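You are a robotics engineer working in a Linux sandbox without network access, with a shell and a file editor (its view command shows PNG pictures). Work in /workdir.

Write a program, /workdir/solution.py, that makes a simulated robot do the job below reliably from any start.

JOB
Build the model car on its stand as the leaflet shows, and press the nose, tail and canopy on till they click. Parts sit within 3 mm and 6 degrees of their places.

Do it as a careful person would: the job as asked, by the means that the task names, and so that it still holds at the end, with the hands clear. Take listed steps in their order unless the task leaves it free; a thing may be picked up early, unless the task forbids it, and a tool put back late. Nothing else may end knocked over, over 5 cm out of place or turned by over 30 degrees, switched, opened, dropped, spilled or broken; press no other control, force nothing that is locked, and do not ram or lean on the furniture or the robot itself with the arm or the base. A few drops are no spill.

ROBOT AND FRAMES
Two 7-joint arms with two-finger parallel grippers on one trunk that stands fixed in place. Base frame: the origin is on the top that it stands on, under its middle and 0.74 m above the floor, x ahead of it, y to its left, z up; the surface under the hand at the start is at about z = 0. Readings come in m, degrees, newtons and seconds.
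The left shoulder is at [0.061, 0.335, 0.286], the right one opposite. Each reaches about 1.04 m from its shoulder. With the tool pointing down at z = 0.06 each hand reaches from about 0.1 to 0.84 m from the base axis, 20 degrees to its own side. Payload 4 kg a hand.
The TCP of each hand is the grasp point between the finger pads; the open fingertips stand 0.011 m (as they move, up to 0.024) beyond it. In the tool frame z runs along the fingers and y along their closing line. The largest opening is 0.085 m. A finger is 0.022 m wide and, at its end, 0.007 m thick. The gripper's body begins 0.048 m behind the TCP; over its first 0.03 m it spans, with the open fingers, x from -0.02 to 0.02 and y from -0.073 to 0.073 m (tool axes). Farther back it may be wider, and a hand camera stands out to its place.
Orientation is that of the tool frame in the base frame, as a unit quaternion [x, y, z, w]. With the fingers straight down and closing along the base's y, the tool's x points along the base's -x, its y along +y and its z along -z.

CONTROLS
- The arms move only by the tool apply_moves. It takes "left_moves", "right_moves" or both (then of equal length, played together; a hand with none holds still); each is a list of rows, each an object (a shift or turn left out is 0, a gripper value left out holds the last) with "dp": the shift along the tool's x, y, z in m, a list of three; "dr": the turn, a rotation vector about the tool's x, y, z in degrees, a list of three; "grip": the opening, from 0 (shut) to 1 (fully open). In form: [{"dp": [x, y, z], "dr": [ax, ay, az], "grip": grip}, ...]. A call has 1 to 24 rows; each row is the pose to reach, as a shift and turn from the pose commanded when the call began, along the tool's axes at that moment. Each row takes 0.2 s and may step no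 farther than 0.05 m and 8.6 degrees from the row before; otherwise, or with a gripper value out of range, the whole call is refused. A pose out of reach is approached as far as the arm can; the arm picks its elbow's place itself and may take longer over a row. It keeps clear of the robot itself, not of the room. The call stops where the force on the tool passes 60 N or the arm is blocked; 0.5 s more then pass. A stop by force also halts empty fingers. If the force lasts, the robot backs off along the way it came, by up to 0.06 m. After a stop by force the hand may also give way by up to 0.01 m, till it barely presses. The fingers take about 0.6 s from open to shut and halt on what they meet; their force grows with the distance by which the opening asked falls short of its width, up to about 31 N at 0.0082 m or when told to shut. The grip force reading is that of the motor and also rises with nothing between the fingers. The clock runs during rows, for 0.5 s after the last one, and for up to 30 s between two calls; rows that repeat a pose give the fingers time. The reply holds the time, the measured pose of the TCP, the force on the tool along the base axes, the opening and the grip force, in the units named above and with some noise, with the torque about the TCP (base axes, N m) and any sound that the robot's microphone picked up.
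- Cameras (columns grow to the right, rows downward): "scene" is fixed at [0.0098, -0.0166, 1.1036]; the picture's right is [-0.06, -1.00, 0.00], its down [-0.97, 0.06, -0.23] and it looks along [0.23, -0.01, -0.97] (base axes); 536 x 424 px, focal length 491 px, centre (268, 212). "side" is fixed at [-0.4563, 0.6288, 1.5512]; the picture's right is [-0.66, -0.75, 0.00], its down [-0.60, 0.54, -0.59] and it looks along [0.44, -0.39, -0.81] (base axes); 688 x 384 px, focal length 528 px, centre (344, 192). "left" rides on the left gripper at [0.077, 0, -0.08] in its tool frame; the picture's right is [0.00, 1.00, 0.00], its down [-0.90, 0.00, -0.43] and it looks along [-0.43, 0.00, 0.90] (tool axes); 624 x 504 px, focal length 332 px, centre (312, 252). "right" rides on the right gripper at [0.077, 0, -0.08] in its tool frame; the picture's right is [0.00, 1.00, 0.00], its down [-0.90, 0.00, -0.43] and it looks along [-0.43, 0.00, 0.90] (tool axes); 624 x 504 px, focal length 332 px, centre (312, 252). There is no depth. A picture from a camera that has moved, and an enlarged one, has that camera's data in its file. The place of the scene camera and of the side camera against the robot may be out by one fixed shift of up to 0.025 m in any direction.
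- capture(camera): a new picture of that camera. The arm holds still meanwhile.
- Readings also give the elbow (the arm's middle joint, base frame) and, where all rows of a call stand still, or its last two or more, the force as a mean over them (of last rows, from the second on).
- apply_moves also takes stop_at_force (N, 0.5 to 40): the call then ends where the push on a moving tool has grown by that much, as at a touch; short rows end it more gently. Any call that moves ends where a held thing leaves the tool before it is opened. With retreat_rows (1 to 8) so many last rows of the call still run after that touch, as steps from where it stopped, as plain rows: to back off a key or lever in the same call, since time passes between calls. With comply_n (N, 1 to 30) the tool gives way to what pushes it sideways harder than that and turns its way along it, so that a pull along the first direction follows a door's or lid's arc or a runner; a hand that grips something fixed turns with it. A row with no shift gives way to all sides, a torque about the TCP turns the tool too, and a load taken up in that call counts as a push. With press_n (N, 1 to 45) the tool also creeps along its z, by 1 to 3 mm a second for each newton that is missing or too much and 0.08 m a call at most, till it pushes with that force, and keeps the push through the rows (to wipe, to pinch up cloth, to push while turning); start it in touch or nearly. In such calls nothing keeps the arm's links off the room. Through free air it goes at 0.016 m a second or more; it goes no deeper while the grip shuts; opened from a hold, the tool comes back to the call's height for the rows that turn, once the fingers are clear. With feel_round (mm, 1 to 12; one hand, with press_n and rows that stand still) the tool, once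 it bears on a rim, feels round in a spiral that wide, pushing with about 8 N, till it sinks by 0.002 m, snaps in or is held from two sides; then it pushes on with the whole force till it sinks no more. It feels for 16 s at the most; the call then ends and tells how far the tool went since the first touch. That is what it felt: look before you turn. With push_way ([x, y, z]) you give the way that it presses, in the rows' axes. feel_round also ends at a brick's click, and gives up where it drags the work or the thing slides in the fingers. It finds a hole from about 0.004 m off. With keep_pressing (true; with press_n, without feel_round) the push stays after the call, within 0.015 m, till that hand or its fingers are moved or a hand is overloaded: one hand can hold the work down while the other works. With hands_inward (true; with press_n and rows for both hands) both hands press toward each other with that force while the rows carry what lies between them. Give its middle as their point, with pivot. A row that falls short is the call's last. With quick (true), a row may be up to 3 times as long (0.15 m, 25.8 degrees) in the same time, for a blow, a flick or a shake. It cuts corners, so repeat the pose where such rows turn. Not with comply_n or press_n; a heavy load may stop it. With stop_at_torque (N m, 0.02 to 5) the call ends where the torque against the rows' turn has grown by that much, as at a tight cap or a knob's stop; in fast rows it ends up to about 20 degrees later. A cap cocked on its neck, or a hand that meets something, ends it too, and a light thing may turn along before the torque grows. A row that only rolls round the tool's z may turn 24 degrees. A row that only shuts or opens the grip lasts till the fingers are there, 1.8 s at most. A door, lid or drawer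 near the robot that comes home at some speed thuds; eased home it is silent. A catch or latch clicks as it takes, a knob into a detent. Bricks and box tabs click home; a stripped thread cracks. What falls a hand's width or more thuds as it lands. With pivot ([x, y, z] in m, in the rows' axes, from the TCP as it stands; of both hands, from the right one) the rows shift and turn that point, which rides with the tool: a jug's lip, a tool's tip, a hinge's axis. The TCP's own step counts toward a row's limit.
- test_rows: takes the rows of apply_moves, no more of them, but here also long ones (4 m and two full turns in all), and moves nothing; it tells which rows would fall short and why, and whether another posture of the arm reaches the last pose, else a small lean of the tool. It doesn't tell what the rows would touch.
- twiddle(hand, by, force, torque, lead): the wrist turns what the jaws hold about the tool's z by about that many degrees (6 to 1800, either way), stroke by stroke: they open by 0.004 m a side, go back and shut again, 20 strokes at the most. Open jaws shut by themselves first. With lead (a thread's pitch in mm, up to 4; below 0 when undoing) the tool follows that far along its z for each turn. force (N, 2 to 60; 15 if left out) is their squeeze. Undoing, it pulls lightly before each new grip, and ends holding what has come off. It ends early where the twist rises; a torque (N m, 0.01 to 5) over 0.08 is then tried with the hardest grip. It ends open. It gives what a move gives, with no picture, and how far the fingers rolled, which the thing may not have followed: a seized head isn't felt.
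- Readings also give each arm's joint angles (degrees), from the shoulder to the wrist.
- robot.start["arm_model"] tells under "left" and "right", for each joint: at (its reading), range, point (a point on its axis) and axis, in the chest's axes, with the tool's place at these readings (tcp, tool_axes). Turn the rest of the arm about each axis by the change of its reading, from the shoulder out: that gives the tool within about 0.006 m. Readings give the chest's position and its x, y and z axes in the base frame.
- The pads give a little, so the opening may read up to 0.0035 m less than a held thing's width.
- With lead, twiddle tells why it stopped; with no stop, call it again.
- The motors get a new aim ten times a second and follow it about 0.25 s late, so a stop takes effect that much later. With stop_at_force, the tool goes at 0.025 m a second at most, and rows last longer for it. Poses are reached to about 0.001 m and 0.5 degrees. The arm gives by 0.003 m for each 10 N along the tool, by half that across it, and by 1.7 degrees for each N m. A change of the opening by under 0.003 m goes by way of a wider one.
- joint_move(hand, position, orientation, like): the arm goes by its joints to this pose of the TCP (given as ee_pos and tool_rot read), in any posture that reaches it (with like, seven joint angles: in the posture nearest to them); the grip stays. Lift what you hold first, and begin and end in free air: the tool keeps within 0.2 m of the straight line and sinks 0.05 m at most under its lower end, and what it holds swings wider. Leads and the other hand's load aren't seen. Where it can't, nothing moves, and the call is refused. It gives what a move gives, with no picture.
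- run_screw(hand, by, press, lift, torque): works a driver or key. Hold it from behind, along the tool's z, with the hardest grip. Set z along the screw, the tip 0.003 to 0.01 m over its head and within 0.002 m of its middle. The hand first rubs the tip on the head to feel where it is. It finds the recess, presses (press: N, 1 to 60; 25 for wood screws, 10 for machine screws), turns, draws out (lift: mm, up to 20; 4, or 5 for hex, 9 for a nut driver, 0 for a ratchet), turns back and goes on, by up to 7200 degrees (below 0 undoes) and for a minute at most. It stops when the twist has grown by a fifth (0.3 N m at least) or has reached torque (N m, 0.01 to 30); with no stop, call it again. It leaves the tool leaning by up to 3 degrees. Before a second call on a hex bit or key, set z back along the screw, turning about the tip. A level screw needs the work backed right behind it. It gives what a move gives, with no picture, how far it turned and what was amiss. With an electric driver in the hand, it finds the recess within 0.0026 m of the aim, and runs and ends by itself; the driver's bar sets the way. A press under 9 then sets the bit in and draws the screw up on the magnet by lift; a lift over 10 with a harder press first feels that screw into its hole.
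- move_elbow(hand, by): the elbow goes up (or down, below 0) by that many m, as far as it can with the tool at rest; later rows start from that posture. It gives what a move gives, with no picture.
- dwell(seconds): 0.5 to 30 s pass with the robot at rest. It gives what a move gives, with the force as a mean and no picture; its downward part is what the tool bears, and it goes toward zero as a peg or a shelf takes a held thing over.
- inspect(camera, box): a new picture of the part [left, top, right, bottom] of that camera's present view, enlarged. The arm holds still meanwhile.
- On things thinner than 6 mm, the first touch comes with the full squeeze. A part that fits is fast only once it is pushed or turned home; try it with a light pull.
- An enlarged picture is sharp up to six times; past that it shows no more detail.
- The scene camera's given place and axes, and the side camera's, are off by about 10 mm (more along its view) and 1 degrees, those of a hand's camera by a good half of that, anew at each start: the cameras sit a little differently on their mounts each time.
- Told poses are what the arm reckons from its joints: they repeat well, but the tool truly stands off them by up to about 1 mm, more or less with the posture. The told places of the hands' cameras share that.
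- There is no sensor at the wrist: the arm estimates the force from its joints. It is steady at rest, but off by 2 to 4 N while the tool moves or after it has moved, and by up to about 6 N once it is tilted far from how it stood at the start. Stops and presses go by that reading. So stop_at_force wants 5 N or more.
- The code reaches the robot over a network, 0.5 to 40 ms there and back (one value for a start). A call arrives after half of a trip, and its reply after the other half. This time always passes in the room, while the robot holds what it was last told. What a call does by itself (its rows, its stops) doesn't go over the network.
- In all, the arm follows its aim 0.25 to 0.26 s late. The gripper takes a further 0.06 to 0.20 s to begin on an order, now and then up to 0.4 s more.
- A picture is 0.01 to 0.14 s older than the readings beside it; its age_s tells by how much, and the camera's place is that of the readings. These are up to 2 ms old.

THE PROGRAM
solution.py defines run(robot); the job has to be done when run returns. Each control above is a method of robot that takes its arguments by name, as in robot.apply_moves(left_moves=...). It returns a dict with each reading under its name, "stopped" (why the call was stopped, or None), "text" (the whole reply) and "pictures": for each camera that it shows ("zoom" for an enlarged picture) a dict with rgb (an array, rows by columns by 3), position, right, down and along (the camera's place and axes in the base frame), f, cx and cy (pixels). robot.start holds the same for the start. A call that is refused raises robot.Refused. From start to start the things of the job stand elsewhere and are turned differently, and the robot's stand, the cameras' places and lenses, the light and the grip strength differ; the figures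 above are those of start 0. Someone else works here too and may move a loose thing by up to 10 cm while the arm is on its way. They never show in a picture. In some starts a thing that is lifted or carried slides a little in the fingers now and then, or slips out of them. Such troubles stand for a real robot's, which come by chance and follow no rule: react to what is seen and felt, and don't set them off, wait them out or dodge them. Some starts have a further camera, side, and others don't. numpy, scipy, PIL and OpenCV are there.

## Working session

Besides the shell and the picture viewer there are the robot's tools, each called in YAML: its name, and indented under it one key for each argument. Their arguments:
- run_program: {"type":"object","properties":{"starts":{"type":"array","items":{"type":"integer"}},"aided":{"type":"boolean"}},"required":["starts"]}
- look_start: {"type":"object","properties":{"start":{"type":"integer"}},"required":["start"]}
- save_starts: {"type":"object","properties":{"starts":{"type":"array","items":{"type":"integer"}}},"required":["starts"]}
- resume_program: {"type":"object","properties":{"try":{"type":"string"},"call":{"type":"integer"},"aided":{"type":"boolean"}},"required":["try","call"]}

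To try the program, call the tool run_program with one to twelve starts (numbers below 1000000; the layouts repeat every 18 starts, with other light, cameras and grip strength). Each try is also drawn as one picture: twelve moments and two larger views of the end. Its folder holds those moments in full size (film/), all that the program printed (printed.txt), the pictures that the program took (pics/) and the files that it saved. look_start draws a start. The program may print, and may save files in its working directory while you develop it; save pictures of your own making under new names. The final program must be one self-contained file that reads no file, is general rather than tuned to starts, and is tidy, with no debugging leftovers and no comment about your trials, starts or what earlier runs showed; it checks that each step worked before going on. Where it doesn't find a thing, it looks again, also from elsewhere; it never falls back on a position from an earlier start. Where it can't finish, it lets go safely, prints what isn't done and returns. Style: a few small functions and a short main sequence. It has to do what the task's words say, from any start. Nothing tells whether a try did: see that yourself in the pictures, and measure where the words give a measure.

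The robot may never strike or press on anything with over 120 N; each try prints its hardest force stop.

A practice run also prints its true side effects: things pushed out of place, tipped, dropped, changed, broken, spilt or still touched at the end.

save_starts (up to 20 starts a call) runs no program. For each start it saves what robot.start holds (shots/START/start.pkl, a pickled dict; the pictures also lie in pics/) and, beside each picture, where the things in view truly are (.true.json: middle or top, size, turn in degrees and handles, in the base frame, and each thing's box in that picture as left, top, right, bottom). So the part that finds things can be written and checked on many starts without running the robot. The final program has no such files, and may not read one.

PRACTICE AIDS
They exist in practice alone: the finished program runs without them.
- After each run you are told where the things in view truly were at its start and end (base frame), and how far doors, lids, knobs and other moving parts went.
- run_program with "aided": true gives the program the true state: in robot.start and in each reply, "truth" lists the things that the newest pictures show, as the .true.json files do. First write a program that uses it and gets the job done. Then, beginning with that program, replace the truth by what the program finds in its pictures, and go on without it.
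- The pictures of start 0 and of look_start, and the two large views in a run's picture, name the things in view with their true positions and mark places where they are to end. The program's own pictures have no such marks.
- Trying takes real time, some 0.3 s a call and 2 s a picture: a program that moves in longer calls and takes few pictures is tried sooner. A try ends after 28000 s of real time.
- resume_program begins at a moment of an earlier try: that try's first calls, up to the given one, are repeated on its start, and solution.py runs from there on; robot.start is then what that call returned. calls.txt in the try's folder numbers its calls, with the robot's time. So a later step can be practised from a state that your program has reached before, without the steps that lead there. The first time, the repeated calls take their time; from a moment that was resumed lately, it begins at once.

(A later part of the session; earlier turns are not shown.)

```bash
cd /workdir && cat build.sh && wc -l src/* && ls runs | tail -30
```

```text
#!/bin/bash
cd /workdir
python3 - "$@" <<'PY'
import sys,glob
parts=[open(f).read().strip('\n') for f in sorted(glob.glob('src/*.py'))+sys.argv[1:]]
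open('solution.py','w').write('\n\n\n'.join(parts)+'\n')
open('dev/sol.py','w').write('\n\n\n'.join(parts[:len(parts)-len(sys.argv[1:])])+'\n')
PY
python3 -m py_compile solution.py
  193 src/1_geometry.py
  224 src/2_models.py
  194 src/3_vision.py
  157 src/4_search.py
  243 src/5_arm.py
  187 src/6_look.py
  198 src/7_plan.py
  262 src/8_job.py
 1658 total
019_start51
020_start11
020_start2
021_start60
021_start61
021_start62
021_start63
021_start64
021_start65
021_start66
021_start67
021_start68
021_start69
021_start70
021_start71
022_start22
022_start28
022_start63
022_start8
023_start1
023_start2
023_start28
023_start3
023_start5
023_start6
023_start7
023_start9
024_start5
025_start5
026_start5
```

```bash
cd /workdir && cat src/1_* src/2_* src/3_*
```

```text
"""Builds the model car on its stand, in the order of the leaflet.

Each part has a small solid model whose edges are fitted to the hand cameras' pictures: to find
it, to see how it sits in the fingers, and to check it on the car. Poses are 4 x 4 matrices in m.
The car's frame lies on the table under the stand's middle, x to the car's front and z up.
"""
from bisect import bisect_left
from contextlib import suppress
from dataclasses import dataclass, replace
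from functools import cache, cached_property
from itertools import cycle, islice, product

import cv2
import numpy as np
from numpy.linalg import inv, norm
from scipy.optimize import least_squares
from scipy.spatial import ConvexHull, KDTree
from scipy.spatial.transform import Rotation

MM = 0.001
X, Y, Z = np.eye(3)
SIDES = (1, -1)


class Setback(Exception):
    """A step did not work; it may be tried again after a new look."""


class OutOfReach(Setback):
    """The arm could not make a move, though nothing stopped it."""


# ---------------------------------------------------------------- geometry

def pose(position=(0, 0, 0), rotation=np.eye(3)):
    matrix = np.eye(4)
    matrix[:3, :3], matrix[:3, 3] = rotation, position
    return matrix


def turn(axis, degrees, about=(0, 0, 0)):
    rotation = cv2.Rodrigues(np.radians(degrees) * np.asarray(axis, float))[0]
    return pose(about - rotation @ about, rotation)


def twist(vector, about=(0, 0, 0)):
    """The motion given as a shift and a rotation vector."""
    return pose(vector[:3]) @ turn(vector[3:], np.degrees(1), about)


def frame(position, z, x):
    """The pose with this z axis whose x axis is nearest to the given one."""
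    z = unit(z)
    y = unit(np.cross(z, x))
    return pose(position, np.column_stack([np.cross(y, z), y, z]))


def unit(vectors):
    return vectors / (norm(vectors, axis=-1, keepdims=True) + 1e-12)


def apply(matrix, points):
    return points @ matrix[:3, :3].T + matrix[:3, 3]


def rotation_vector(matrix):
    return Rotation.from_matrix(matrix[..., :3, :3]).as_rotvec(degrees=True)


def angle_between(first, second):
    return norm(rotation_vector(inv(first) @ second), axis=-1)


def between(start, end, share):
    step = inv(start) @ end
    return start @ pose(step[:3, 3] * share) @ turn(rotation_vector(step), share)


class Shape:
    """A union of convex pieces, each given by its corners in mm."""

    def __init__(self, pieces, crease=24):
        self.hulls = [ConvexHull(np.asarray(piece) * MM) for piece in pieces]
        self.corners = np.vstack([hull.points[hull.vertices] for hull in self.hulls])
        self.centre, self.half = (self.corners.min(0) + self.corners.max(0)) / 2, np.ptp(self.corners, axis=0) / 2
        self.radius = norm(self.corners - self.centre, axis=1).max()
        planes = [np.unique(hull.equations.round(6), axis=0) for hull in self.hulls]
        self.planes = np.vstack(planes).astype(np.float32)
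        self.firsts = np.cumsum([0] + [len(p) for p in planes[:-1]])
        self.crease = np.cos(np.radians(crease))

    def heights(self, points):
        return points.astype(np.float32) @ self.planes[:, :3].T + self.planes[:, 3]

    def distance(self, points):
        """Roughly how far the points lie outside (below 0: inside)."""
        return np.maximum.reduceat(self.heights(points), self.firsts, 1).min(1)

    def hides(self, points, eye, grow=-0.03 * MM):
        """Which points' lines of sight to the eye pass through the shape."""
        near, far = self.heights(points) - np.float32(grow), self.heights(eye) - np.float32(grow)
        crossing, entering = near / (near - far + np.float32(1e-12)), near > far
        enter = np.maximum.reduceat(np.where(entering, crossing, 0), self.firsts, 1)
        leave = np.minimum.reduceat(np.where(entering, 1, crossing), self.firsts, 1)
        return (enter < leave).any(1)

    @cached_property
    def ridges(self):
        """Points along all edges, less the seams between pieces; their directions, and their faces' normals."""
        found = []
        for hull in self.hulls:
            for (face, k), other in np.ndenumerate(hull.neighbors):
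                (start, end), (a, b) = hull.points[np.delete(hull.simplices[face], k)], hull.equations[[face, other], :3]
                if other > face and a @ b < 0.99995:
                    points = np.linspace(start, end, 2 * int(norm(end - start) / MM) + 3)[1::2]
                    found += [(point, unit(end - start), a, b) for point in points]
        points, _, a, b = ridges = np.swapaxes(found, 0, 1)
        above, *beside = (self.distance(points + way * 0.1 * MM) < 0 for way in (a + b, 3 * a - b, 3 * b - a))
        return ridges[:, above | ~np.any(beside, axis=0)]

    def outline(self, eye, count):
        """Up to that many points, and their directions, along the contours and creases that the eye sees."""
        points, ways, a, b = self.ridges
        first, second = ((eye - points) * self.ridges[2:]).sum(2) > 0
        shown = np.flatnonzero((first != second) | first & ((a * b).sum(1) < self.crease))
        shown = shown[np.linspace(0, len(shown) - 1, min(count, len(shown))).astype(int)]
        shown = shown[~self.hides(points[shown], eye)]
        return points[shown], ways[shown]

    @cached_property
    def cloud(self):
        """Points all over the surface, a few mm apart."""
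        points = [self.corners]
        for triangle in np.vstack([hull.points[hull.simplices] for hull in self.hulls]):
            steps = int(np.ptp(triangle, axis=0).max() / (1.5 * MM)) + 1
            a, b = np.triu_indices(steps + 1)
            points.append(np.column_stack([a, b - a, steps - b]) @ triangle / steps)
        points = np.vstack(points)
        return points[np.unique(np.rint(points / (2.5 * MM)), axis=0, return_index=True)[1]]

    @cached_property
    def rests(self):
        """The directions in the shape that can point up while it lies still."""
        faces = ConvexHull(self.corners).equations
        weight = np.average([hull.points.mean(0) for hull in self.hulls], 0, [hull.volume for hull in self.hulls])
        found = []
        for up in -faces[np.argsort(-faces[:, :3] @ weight - faces[:, 3]), :3]:
            leaned = unit(up + 0.2 * np.array(list(product((0, 1, -1), repeat=3))))
            heights = ((weight - self.corners) @ leaned.T).max(0)
            if heights[0] < heights.min() + 0.03 * MM and all(up @ other < 0.97 for other in found):
                found.append(up)
        return found


@dataclass(eq=False)
class Body:
    """A shape at a pose, and how clearly it was seen there."""
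    shape: Shape
    pose: np.ndarray
    score: float = 1

    @property
    def centre(self):
        return apply(self.pose, self.shape.centre)

    @property
    def corners(self):
        return apply(self.pose, self.shape.corners)

    @property
    def cloud(self):
        return apply(self.pose, self.shape.cloud)

    def moved(self, motion):
        return replace(self, pose=motion @ self.pose)

    def reversed(self, axis):
        """The part turned half round on one of its own axes, with its core staying in place."""
        return replace(self, pose=self.pose @ turn(axis, 180, self.shape.core.centre))

    def clearance(self, points, most=0.01):
        """How far the nearest of the points lies outside, up to that much."""
        local = self.pose[:3, :3].T @ points.T - (self.pose[:3, 3] @ self.pose[:3, :3])[:, None]
        near = (abs(local - self.shape.centre[:, None]) < self.shape.half[:, None] + most).all(0)
        return self.shape.distance(local[:, near].T).min(initial=most)

    def hides(self, points, eye, grow):
        rays = unit(points - eye)
        hidden = norm(np.cross(rays, self.centre - eye), axis=1) < self.shape.radius + grow
        if hidden.any():
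            back = inv(self.pose)
            hidden[hidden] = self.shape.hides(apply(back, points[hidden]), apply(back, eye), grow)
        return hidden
# ---------------------------------------------------------------- the kit and the hand, in mm

def box(xs, ys, zs):
    """A box's corners; a single number stands for that much to either side."""
    return np.array(list(product(*[(-s, s) if np.isscalar(s) else s for s in (xs, ys, zs)])), float)


def block(x, y, half_x, half_y, bottom, top, bevel=1.6):
    """A box with bevelled upper edges."""
    return np.vstack([box(half_x, half_y, (bottom, top - bevel)),
                      box(half_x - bevel, half_y - bevel, (top,))]) + (x, y, 0)


def socket(x, y, half_x, half_y):
    """The mouth of a hole in a part's underside, as a thin plate."""
    return box(half_x, half_y, (-0.1, 1)) + (x, y, 0)


def both_sides(points):
    return np.vstack([points, np.multiply(points, (1, -1, 1))])


def lathe(profile, facets=24):
    """A round piece about the y axis, from pairs of y and radius."""
    angles = np.arange(facets) * 2 * np.pi / facets
    return np.array([(r * np.cos(a), y, r * np.sin(a)) for y, r in profile for a in angles])


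def compass(count):
    """So many level directions, all round."""
    return lathe([(0, 1)], count)[:, [0, 2, 1]]


def rod(start, end, radius):
    ring = Rotation.align_vectors([np.subtract(end, start)], [Y])[0].apply(lathe([(0, radius)], 8))
    return np.vstack([ring + start, ring + end])


def flank(x, side, top):
    """One side of the bodywork's cross-section."""
    return [(x, side - 2, 0), (x, side, 6), (x, side, top - 5.8), (x, side - 0.9, top - 3),
            (x, side - 3.4, top - 0.7), (x, side - 7, top)]


def shell(sections):
    """The nose or tail from its cross-sections, and its wheel arch."""
    xs, sides, _ = zip(*sections)
    rim = [(22 + 19.5 * np.cos(a), 6.5 + 19.5 * np.sin(a), 0.15) for a in np.linspace(0, np.pi, 13)]
    arch = [(x, np.interp(x, xs, sides) + out, z) for x, z, out in rim + [(2.5, 0, -1.85), (41.5, 0, -1.85)]]
    return [both_sides([point for section in sections for point in flank(*section)]), both_sides(arch)]


def chassis_pieces():
    pieces = [box(100, 31, (34, 40)), block(36.1, 0, 3, 8, 50, 56.7), block(-36.1, 0, 3, 4, 50, 56.7)]
    prong = [(9, 40), (9, 54), (5.85, 54), (3.35, 51.4), (3.35, 40)]
    for s in SIDES:
        half = [box(50, (31, 44), (34, 40)), box((43.75, 49.3), 29, (40, 67.4)), block(94.1, 0, 4, 13, 40, 53),
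                box((31.1, 41), 20, (40, 50)), box((26.1, 27.6), 21.5, (40, 44)), box(26.1, (20, 21.5), (40, 44))]
        for t in SIDES:
            half.append(block(30, 37.5 * t, 6, 2.5, 40, 50))
            half += [np.array([(72 + u * x, t * y, z) for x, z in prong for y in (23, 31)]) for u in SIDES]
        pieces += [piece * (s, s, 1) for piece in half]
    return pieces


@dataclass(eq=False)
class Grasp:
    """The tool's pose in a part's frame, the width between the fingers, and a cost for how weakly it holds."""
    tool: np.ndarray
    width: float
    cost: float = 0


class Part(Shape):
    """A kind of loose part, upright and facing along x. All its pieces have the colour, or only the first so many.

    A hold is (point between the pads, closing line, width, how far the fingertips may pass that point).
    The twins are the turns after which the part looks the same.
    """

    def __init__(self, name, colour, pieces, holds, crease=24, reversible=False, coloured=None):
        super().__init__(pieces, crease)
        self.core, self.coloured = Shape(pieces[:1]), Shape(pieces[:coloured])
        self.name, self.colour, self.holds, self.reversible = name, colour, holds, reversible
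        self.twins = [np.eye(4)] + [turn(Z, 180)] * reversible

    def touched(self, tool, width, side):
        """The points of the surface that the pad on this side meets as it shuts to that width."""
        x, y, z = apply(inv(tool), self.cloud).T
        depth = fingertip(width) - z
        return self.cloud[(abs(x) < 11 * MM) & (depth > 0.9 * MM) & (depth < 37 * MM) & (side * y > width / 2 - 0.8 * MM)]

    @cached_property
    def grasps(self):
        """The holds, come at from all round their closing lines; wide contact near the part's middle costs least."""
        grasps = []
        for hold, tilt, short in product(self.holds, range(-180, 180, 15), (0, 1.5, 3, 5, 7, 9)):
            point, closing, width, reach = np.multiply(hold[0], MM), unit(np.array(hold[1])), hold[2] * MM, hold[3]
            along = apply(turn(closing, tilt), frame((0, 0, 0), closing, 0.001 * X - Z)[:3, 0])
            tool = frame(point + along * ((reach - short) * MM - fingertip(width)), along, np.cross(closing, along))
            touched = min((self.touched(tool, width, side) for side in SIDES), key=len)
            if len(touched) >= 5 and hand_at(tool, width + 3 * MM).clearance(self.cloud) > 0.5 * MM:
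                lever = norm(np.cross(touched.mean(0) - self.centre, closing))
                cost = 1.5 * (hold is not self.holds[0]) + 0.4 * short + (20 + 2 * lever / MM) / len(touched)
                grasps += [Grasp(tool @ turn(Z, roll), width, cost) for roll in (0, 180)]
        return grasps

    @cached_property
    def skewed_grasps(self):
        """The firmer grasps, leaned or rolled as far as the part still fits between the open fingers."""
        grasps = [Grasp(grasp.tool @ turn(axis, side * angle, (fingertip(grasp.width) - 3 * MM) * Z),
                        grasp.width, grasp.cost + angle / 8)
                  for grasp in self.grasps if grasp.cost < 7
                  for axis, angle in ((X, 8), (X, 16), (X, 24), (Z, 10)) for side in SIDES]
        return [grasp for grasp in grasps if hand_at(grasp.tool, grasp.width + SPREAD).clearance(self.cloud) > MM
                and min(len(self.touched(grasp.tool, grasp.width - 6 * MM, side)) for side in SIDES) >= 5]


BOARD = Shape([box(400, (-110, 190), (0, 12))])
CHOCKS = Shape([box(3, 9, (12, 17)) + (x, y, 0) for x in (-368, -341, -293, -266) for y in (80, 160)])
STAND = Shape([box(125, 62, (12, 28))])
CHASSIS = Shape(chassis_pieces())
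WHEELS = Part('wheel set', 'amber',
              [lathe([(-16, 5), (-15, 6), (15, 6), (16, 5)], 16), lathe([(-34, 3), (34, 3)], 16)]
              + [lathe([(34 * s, 16), (35.5 * s, 17.5), (44 * s, 17.5), (45.5 * s, 16)], 32) for s in SIDES],
              [((0, 0, 0), turn(Y, roll)[:3, 0], 12, 5) for roll in (0, 30, -30)], crease=50, reversible=True, coloured=1)
WHEELS.rests, WHEELS.twins = [Z], [twin @ turn(Y, roll) for twin in WHEELS.twins for roll in (0, 30, -30)]
BATTERY = Part('battery block', 'blue',
               [np.vstack([block(0, 0, 24, 18, 0.6, 10, 0.5), box(23.4, 17.4, (0,))])]
               + [box(0.45, 16.3, (9, 10.2)) + (x, 0, 0) for x in (-12, 0, 12)],
               [((x, 0, 5), Y, 36, 2) for x in (0, 17, -17)] + [((0, 0, 5), X, 48, 2)], reversible=True)
FLOOR = Part('cabin floor', 'beige',
             [np.vstack([box(43, 27, (1.3, 8)), box(41.7, 25.7, (0,))]), block(32, 0, 3, 12, 8, 15.3)]
             + [block(-12, 11.5 * s, 6, 4, 8, 14.3) for s in SIDES]
             + [socket(36, 0, 3.25, 8.25), socket(-36, 0, 3.25, 4.25)],
< truncated lines 329-337 >
...1.6, 13)],
                 [((-2, 0, 8), Y, 48, 5), ((0, -10, 8), X, 14, 5), ((0, -19, 6), X, 14, 3)])
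PANEL = Part('side panel', 'orange',
             [[point for x in (-49.5, 49.5) for point in flank(x, 8, 35) + [(x, -8, 0), (x, -8, 35)]],
              box(6, (7, 8.3), (23.4, 25.6))] + [socket(30 * s, -0.5, 6.25, 2.75) for s in SIDES],
             [((x, 0, z), Y, 16, 5) for x, z in ((0, 27), (12, 27), (-12, 27), (12, 6), (-12, 6), (30, 8), (-30, 8))]
             + [((x, -1, 17.5), Z, 35, 5) for x in (0, 16, -16, 30, -30)], crease=50)
PANEL.rests = [Z, -Z, Y, -Y]
NOSE = Part('nose', 'orange', shell([(0, 46, 35), (22, 46, 33.7), (40, 45, 29.6), (52, 41.5, 24), (58, 35, 17.2)]),
            [((29, 0, 26.1), (58, 0, -17.8), 60.7, 7)] + [((29, y, 10), X, 58, 3) for y in (0, 22, -22)]
            + [((12, y, 17.5), Z, 35, 6) for y in (28, -28)], crease=50)
TAIL = Part('tail', 'orange',
            [piece * (-1, 1, 1) for piece in shell([(0, 46, 35), (40, 46, 35), (54, 43, 34), (58, 38, 31)])]
            + [block(-43, 22 * s, 5, 2, 34.8, 41.4, 1.2) for s in SIDES],
            [((-29, y, z), X, 58, 5) for y, z in ((0, 27), (24, 10), (-24, 10))]
            + [((-20, y, 17.5), Z, 35, 10) for y in (37, -37)], crease=50)
CANOPY = Part('canopy', 'orange',
              [block(-9, 0, 23, 24.5, 27.4, 30, 2.5), np.vstack([box(49.4, 29.4, (1.4, 9.5)), box(47.9, 27.9, (0,))])]
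              + [rod((x, 28.4 * s, 9.4), (top, 23.5 * s, 27.5), 1.2)
                 for x, top in ((48.5, 13), (-48.5, -31)) for s in SIDES],
              [((x, 0, 7), Y, 58.8, 2.5) for x in (-3, 34, -34)] + [((-9, 22 * s, 15), Z, 30, 10) for s in SIDES],
              crease=50, coloured=1)
WING = Part('rear wing', 'dark',
            [np.vstack([box(12, 42, (13.5, 16.5)), box(9, 42, (18,))])]
            + [box(8.5, (17.2 * s, 26.8 * s), (0, 13.5)) for s in SIDES]
            + [socket(0, 22 * s, 5.25, 2.25) for s in SIDES],
            [((0, 0, 15), X, 24, 6), ((0, 0, 4), Y, 53.6, 5)] + [((0, 22 * s, 5), X, 17, 5) for s in SIDES]
            + [((0, 25 * s, 9), Z, 18, 4) for s in SIDES], crease=50, reversible=True)


@dataclass(eq=False)
class Step:
    """A part's place in the car's frame, the height over it from which it is guided, and a point to press it at."""
    part: Part
    position: tuple
    guided: float
    top: tuple
    yaw: float = 0
    clicks: bool = False

    @property
    def place(self):
        return pose(np.multiply(self.position, MM)) @ turn(Z, self.yaw)


LEAFLET = [Step(WHEELS, (72, 0, 46.5), 9, (-3, 0, 6)), Step(WHEELS, (-72, 0, 46.5), 9, (3, 0, 6)),
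           Step(BATTERY, (0, 0, 40), 3.5, (0, 0, 10)),
           Step(FLOOR, (0, 0, 50), 4.5, (10, 0, 8)),
           Step(SEAT, (-11, 11.5, 58), 4.5, (10, 0, 9.5)), Step(SEAT, (-11, -11.5, 58), 4.5, (10, 0, 9.5)),
           Step(DASHBOARD, (32, 0, 58), 5, (0, -6, 15)),
           Step(PANEL, (0, 38, 40), 8, (0, 0, 35)), Step(PANEL, (0, -38, 40), 8, (0, 0, 35), yaw=180),
           Step(NOSE, (50, 0, 40), 10, (33, 0, 33), clicks=True), Step(TAIL, (-50, 0, 40), 10, (-35, 0, 35), clicks=True),
           Step(CANOPY, (0, 0, 67.4), 6, (-3, 0, 30), clicks=True),
           Step(WING, (-93, 0, 75), 4.5, (0, 0, 18))]
WRIST_AND_CAMERA = Shape([box((-53, 45), 45, (-310, -84)), box((40, 98), 16, (-125, -80)), box((40, 80), 45, (-162, -140))])


@cache
def assembly(count):
    """The stand and the chassis with so many of the leaflet's parts on them."""
    mounted = [apply(step.place, hull.points) / MM for step in LEAFLET[:count] for hull in step.part.hulls]
    return Shape([STAND.corners / MM, *chassis_pieces(), *mounted], crease=40)


def fingertip(opening):
    """How far the fingertips stand beyond the TCP (m): they swing forward as they shut."""
    return np.sqrt(0.0568 ** 2 - (opening / 2 - 0.0054) ** 2) - 0.032


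@cache
def hand_shape(opening):
    """The gripper in the tool's frame, at an opening in whole mm."""
    tip, pad = fingertip(opening * MM) / MM, opening / 2
    finger = [box(11, (pad, pad + 7.5), (tip - 38, tip)), box(8, (pad + 7, pad + 13), (tip - 42, tip - 6.5)),
              np.vstack([box(15, (pad, pad + 28), (tip - 38,)), box(20, (pad, 62 + pad / 4), (tip - 80, tip - 104)),
                         box(20, (pad, pad + 32), (tip - 48,))])]
    return Shape([piece * (1, s, 1) for piece in finger for s in SIDES] + [box(20, 42, (-100, -48))])


def hand_at(tool, opening):
    return Body(hand_shape(round(opening / MM)), tool)
# ---------------------------------------------------------------- fitting models to pictures

# Shades as log(red / green), log(green / blue) and log(brightness), each less that of the board.
PALETTE = {'ground': [(0, 0, 0), (0, 0, -0.6), (0.21, 0.12, 0.63), (0.25, 0.2, 0.35), (0.25, 0.2, -0.3)],
           'blue': [(-0.1, -0.35, 0.5)],
           'orange': [(0.5, 0.1, 0.7), (0.7, 0.3, 0.5), (0.87, 0.6, 0.5)],
           'amber': [(0.38, 0.33, 0.5), (0.45, 0.5, -0.2), (0.6, 0.6, 0.2)],
           'beige': [(0.14, 0.06, 0.63)],
           'dark': [(0.105, -0.05, -0.3), (0.12, -0.02, -0.9)]}
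ON_THE_FLAT = (0.01, 0.01, 1e-6, 1e-5, 1e-5, 0.3)
SEATED = (0.01, 0.01, 2e-4, 0.003, 0.003, 0.1)
UPRIGHT = (0.01, 0.01, 1e-4, 1e-4, 1e-4, 0.1)
UNMOVED = (2e-4, 2e-4, 2e-4, 0.005, 0.005, 0.005)
FREE = (0.01, 0.01, 0.01, 0.3, 0.3, 0.3)
FINE = (2, 1.3, 0.8, 0.5, 0.4)


class View:
    """A picture with its camera's pose, corrected by the arm's and the mount's errors, and the hand that blocks it."""

    def __init__(self, picture, offset=(0, 0, 0), mount=np.eye(4), blockers=(), board_colour=None):
        axes = np.column_stack([picture[name] for name in ('right', 'down', 'along')])
        self.told = pose(picture['position'], Rotation.from_matrix(axes).as_matrix())
        self.pose = pose(offset) @ self.told @ mount
        self.rgb, self.f, self.blockers = np.asarray(picture['rgb']), picture['f'], list(blockers)
        self.middle = np.array([picture['cx'], picture['cy']]) - 0.5
        self.size = np.array(self.rgb.shape[1::-1])
        self.board_colour, self.levels, self.fields = board_colour, {}, {}

    @property
    def eye(self):
        return self.pose[:3, 3]

    def project(self, points):
        local = (points - self.eye) @ self.pose[:3, :3]
        return local[..., :2] / np.maximum(local[..., 2:], 0.01) * self.f + self.middle

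    def on_level(self, pixels, height):
        """Where the pixels' rays meet a level plane."""
        rays = (pixels - self.middle) / self.f @ self.pose[:3, :2].T + self.pose[:3, 2]
        return self.eye + rays * (height - self.eye[2]) / np.minimum(rays[..., 2:], -0.01)

    def scale(self, point):
        """Pixels per metre at that point."""
        return self.f / max((point - self.eye) @ self.pose[:3, 2], 0.03)

    def mask(self, bodies):
        canvas = np.zeros(self.rgb.shape[:2], np.uint8)
        for body in bodies:
            for hull in body.shape.hulls:
                points = apply(body.pose, hull.points)
                if ((points - self.eye) @ self.pose[:3, 2]).max() > 0.04:
                    cv2.fillConvexPoly(canvas, cv2.convexHull(np.rint(self.project(points)).astype(np.int32)), 1)
        return canvas > 0

    @cached_property
    def colours(self):
        """For each colour of the palette, the pixels that are nearest to it. What is burnt out counts as beige."""
        smooth, board = cv2.GaussianBlur(np.float32(self.rgb), (0, 0), 1.2), np.float32(self.board_colour)
        (red, green, blue), full = cv2.split(np.log((smooth + 8) / (board + 8))), np.log((255 + 8) / (board + 8))
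        light = np.max([red, green, blue], axis=0)

        def distance(a, b, c):
            return ((red - np.minimum(green + a, full[0])) ** 2 + (green - np.minimum(blue + b, full[1])) ** 2
                    + 0.02 * (light - c) ** 2)

        nearest = np.argmin([np.min([distance(*shade) for shade in shades], axis=0) for shades in PALETTE.values()], axis=0)
        nearest[(smooth > (251, 251, 230)).all(2)] = list(PALETTE).index('beige')
        return {colour: nearest == index for index, colour in enumerate(PALETTE)}

    def gradients(self, blur):
        """The colour gradients to the right and downward, in units of the picture's grain."""
        level = max(0, round(2 * np.log2(blur)))
        if level not in self.levels:
            vivid = cv2.transform(np.sqrt(np.float32(self.rgb) + 10), 3 * np.eye(3) - 2 / 3)
            smooth = cv2.GaussianBlur(vivid, (0, 0), 2 ** (level / 2))
            slopes = [cv2.Sobel(smooth, -1, *order) * 2 ** (level / 2) / 8 for order in ((1, 0), (0, 1))]
            grain = max(np.median(norm(slopes[0][::7, ::7], axis=2)), 0.02)
            self.levels[level] = [slope / np.float32(grain) for slope in slopes]
        return self.levels[level]

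    def edges(self, body, others, count):
        """The body's edge points that the others don't hide: in space, in the picture, and their normals in the picture."""
        points, ways = body.shape.outline(apply(inv(body.pose), self.eye), count)
        points, ways = apply(body.pose, points), ways @ body.pose[:3, :3].T
        pixels = self.project(points)
        keep = ((pixels > 3) & (pixels < self.size - 4)).all(1)
        for blocker in [*self.blockers, *others]:
            keep[keep] = ~blocker.hides(points[keep], self.eye, 1.2 * MM if blocker in self.blockers else -0.1 * MM)
        normals = unit(self.project(points + ways * MM) - pixels)[:, ::-1] * (1, -1)
        return points[keep], pixels[keep], normals[keep]

    def nearest_edges(self, pixels, normals, reach):
        """Along each normal, the offset (pixels) and the strength of the likeliest edge within reach."""
        step = max(reach / 8, 0.6)
        offsets = np.arange(-9, 10) * step
        slope = 0
        for aside in (-2.5, 0, 2.5):
            at = (pixels + aside * normals[:, ::-1] * (1, -1))[:, None] + offsets[:, None] * normals[:, None]
            for image, share in zip(self.gradients(reach / 7), normals.T):
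                slope = slope + cv2.remap(image, at.astype(np.float32), None, cv2.INTER_LINEAR) * share[:, None, None]
        slope = norm(slope, axis=2) / 3
        before, here, after = slope[:, :-2], slope[:, 1:-1], slope[:, 2:]
        places = offsets[1:-1] + step * np.clip((before - after) / np.minimum(before - 2 * here + after, -1e-6), -1, 1) / 2
        strengths = np.where((here > before) & (here >= after), here, 0)
        best = np.arange(len(pixels)), (np.sqrt(strengths) * np.exp(-1.4 * (places / reach) ** 2)).argmax(1)
        return places[best], strengths[best]

    def edge_field(self, blur):
        """At each pixel, the edge's direction at twice its angle; of length near 1 where the edge is clear."""
        if round(blur) not in self.fields:
            right, down = self.gradients(blur)
            field = np.dstack([(right ** 2 - down ** 2).sum(2), 2 * (right * down).sum(2)])
            self.fields[round(blur)] = field / (norm(field, axis=2, keepdims=True) + 25)
        return self.fields[round(blur)]


def slide(view, body, reach, others=(), count=200, colour=None):
    """Shifts a body sideways, by up to reach, to where its edges (and colour) match best; gives a score and the body."""
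    _, pixels, normals = view.edges(body, others, count)
    if len(pixels) < 10:
        return 0, body
    scale = view.scale(body.centre)
    step = max(1.3 * MM * scale, 1)
    steps = round(reach * scale / step)
    shifts = np.float32(np.mgrid[-steps:steps + 1, -steps:steps + 1].T.reshape(-1, 2) * step)

    def sample(image, places):
        return cv2.remap(image, *(np.add.outer(shifts[:, k], np.float32(places[:, k])) for k in (0, 1)), cv2.INTER_NEAREST)

    field, (u, v) = sample(view.edge_field(0.8 * step), pixels), np.float32(normals).T
    scores = np.maximum(field[..., 0] * (u * u - v * v) + field[..., 1] * (2 * u * v), 0).mean(1)
    if colour:
        cloud = body.shape.coloured.cloud
        scores *= 0.3 + sample(view.colours[colour].view(np.uint8), view.project(apply(body.pose, cloud[::len(cloud) // 40]))).mean(1)
    moved_to = view.on_level(view.project(body.centre) + shifts[scores.argmax()], body.centre[2])
    return scores.max(), body.moved(pose(moved_to - body.centre))


def fit(view, body, reaches, others, slack, count):
    """The body, moved so that its edges lie on the picture's.

    The edges are sought within each of the reaches (mm) in turn; slack gives the shifts (m) and
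    turns (rad) by which its pose may be expected to be wrong.
    """
    scale, total, stiffness = view.scale(body.centre), np.zeros(6), np.power(slack, -2.0)
    for reach in np.maximum(np.multiply(reaches, MM * scale), 2):
        points, pixels, normals = view.edges(body, others, count)
        if len(points) < 10:
            break
        offsets, strengths = view.nearest_edges(pixels, normals, reach)
        inward = -((pixels - view.middle) * normals).sum(1, keepdims=True) / view.f
        pull = np.hstack([normals, inward]) @ view.pose[:3, :3].T * view.f / ((points - view.eye) @ view.pose[:3, 2:3])
        jacobian = np.hstack([pull, np.cross(points - body.centre, pull)])
        trust, step = np.clip((strengths - 1.5) / 3, 0, 1) / reach ** 2, np.zeros(6)
        for tolerance in (0.6, 0.4, 0.25):
            weighted = jacobian.T * trust / (1 + ((offsets - jacobian @ step) / (tolerance * reach)) ** 2) ** 2
            step = np.linalg.solve(weighted @ jacobian + np.diag(stiffness), weighted @ offsets - stiffness * total)
        total += step
        body = body.moved(twist(step, body.centre))
    return body


def support(view, body, others, count, within=0.2 * MM):
    """The share of a body's visible edges that the picture shows right there."""
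    _, pixels, normals = view.edges(body, others, count)
    if len(pixels) < 30:
        return 0
    tolerance = max(within * view.scale(body.centre), 0.8)
    offsets, strengths = view.nearest_edges(pixels, normals, 2.5 * tolerance)
    return np.mean((np.abs(offsets) < tolerance) * np.clip(strengths - 1.2, 0, 1))


def refine(view, body, others=(), reaches=(4, 3, 2, 1.3, 0.8, 0.5), slack=FREE, count=400):
    """Fits one body; gives its support and the body."""
    fitted = fit(view, body, reaches, others, slack, count)
    if body.shape is WHEELS:
        fitted.pose = fitted.pose @ turn(Y, rotation_vector(inv(fitted.pose) @ body.pose)[1])
    return support(view, fitted, others, count * 3 // 2), fitted


def leading(scored, count):
    return sorted(scored, key=lambda entry: -entry[0])[:count]


def best(scored):
    return (leading(scored, 1) or [(0, None)])[0]


def match(view, guesses, reach, others=(), tries=3, **options):
    """The best fit that these guesses at a body lead to, with its support."""
    slid = leading((slide(view, guess, reach, others) for guess in guesses), tries)
    score, body = best(refine(view, body, others, **options) for _, body in slid)
    return best([(score, body), refine(view, body, others, **options)])
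```

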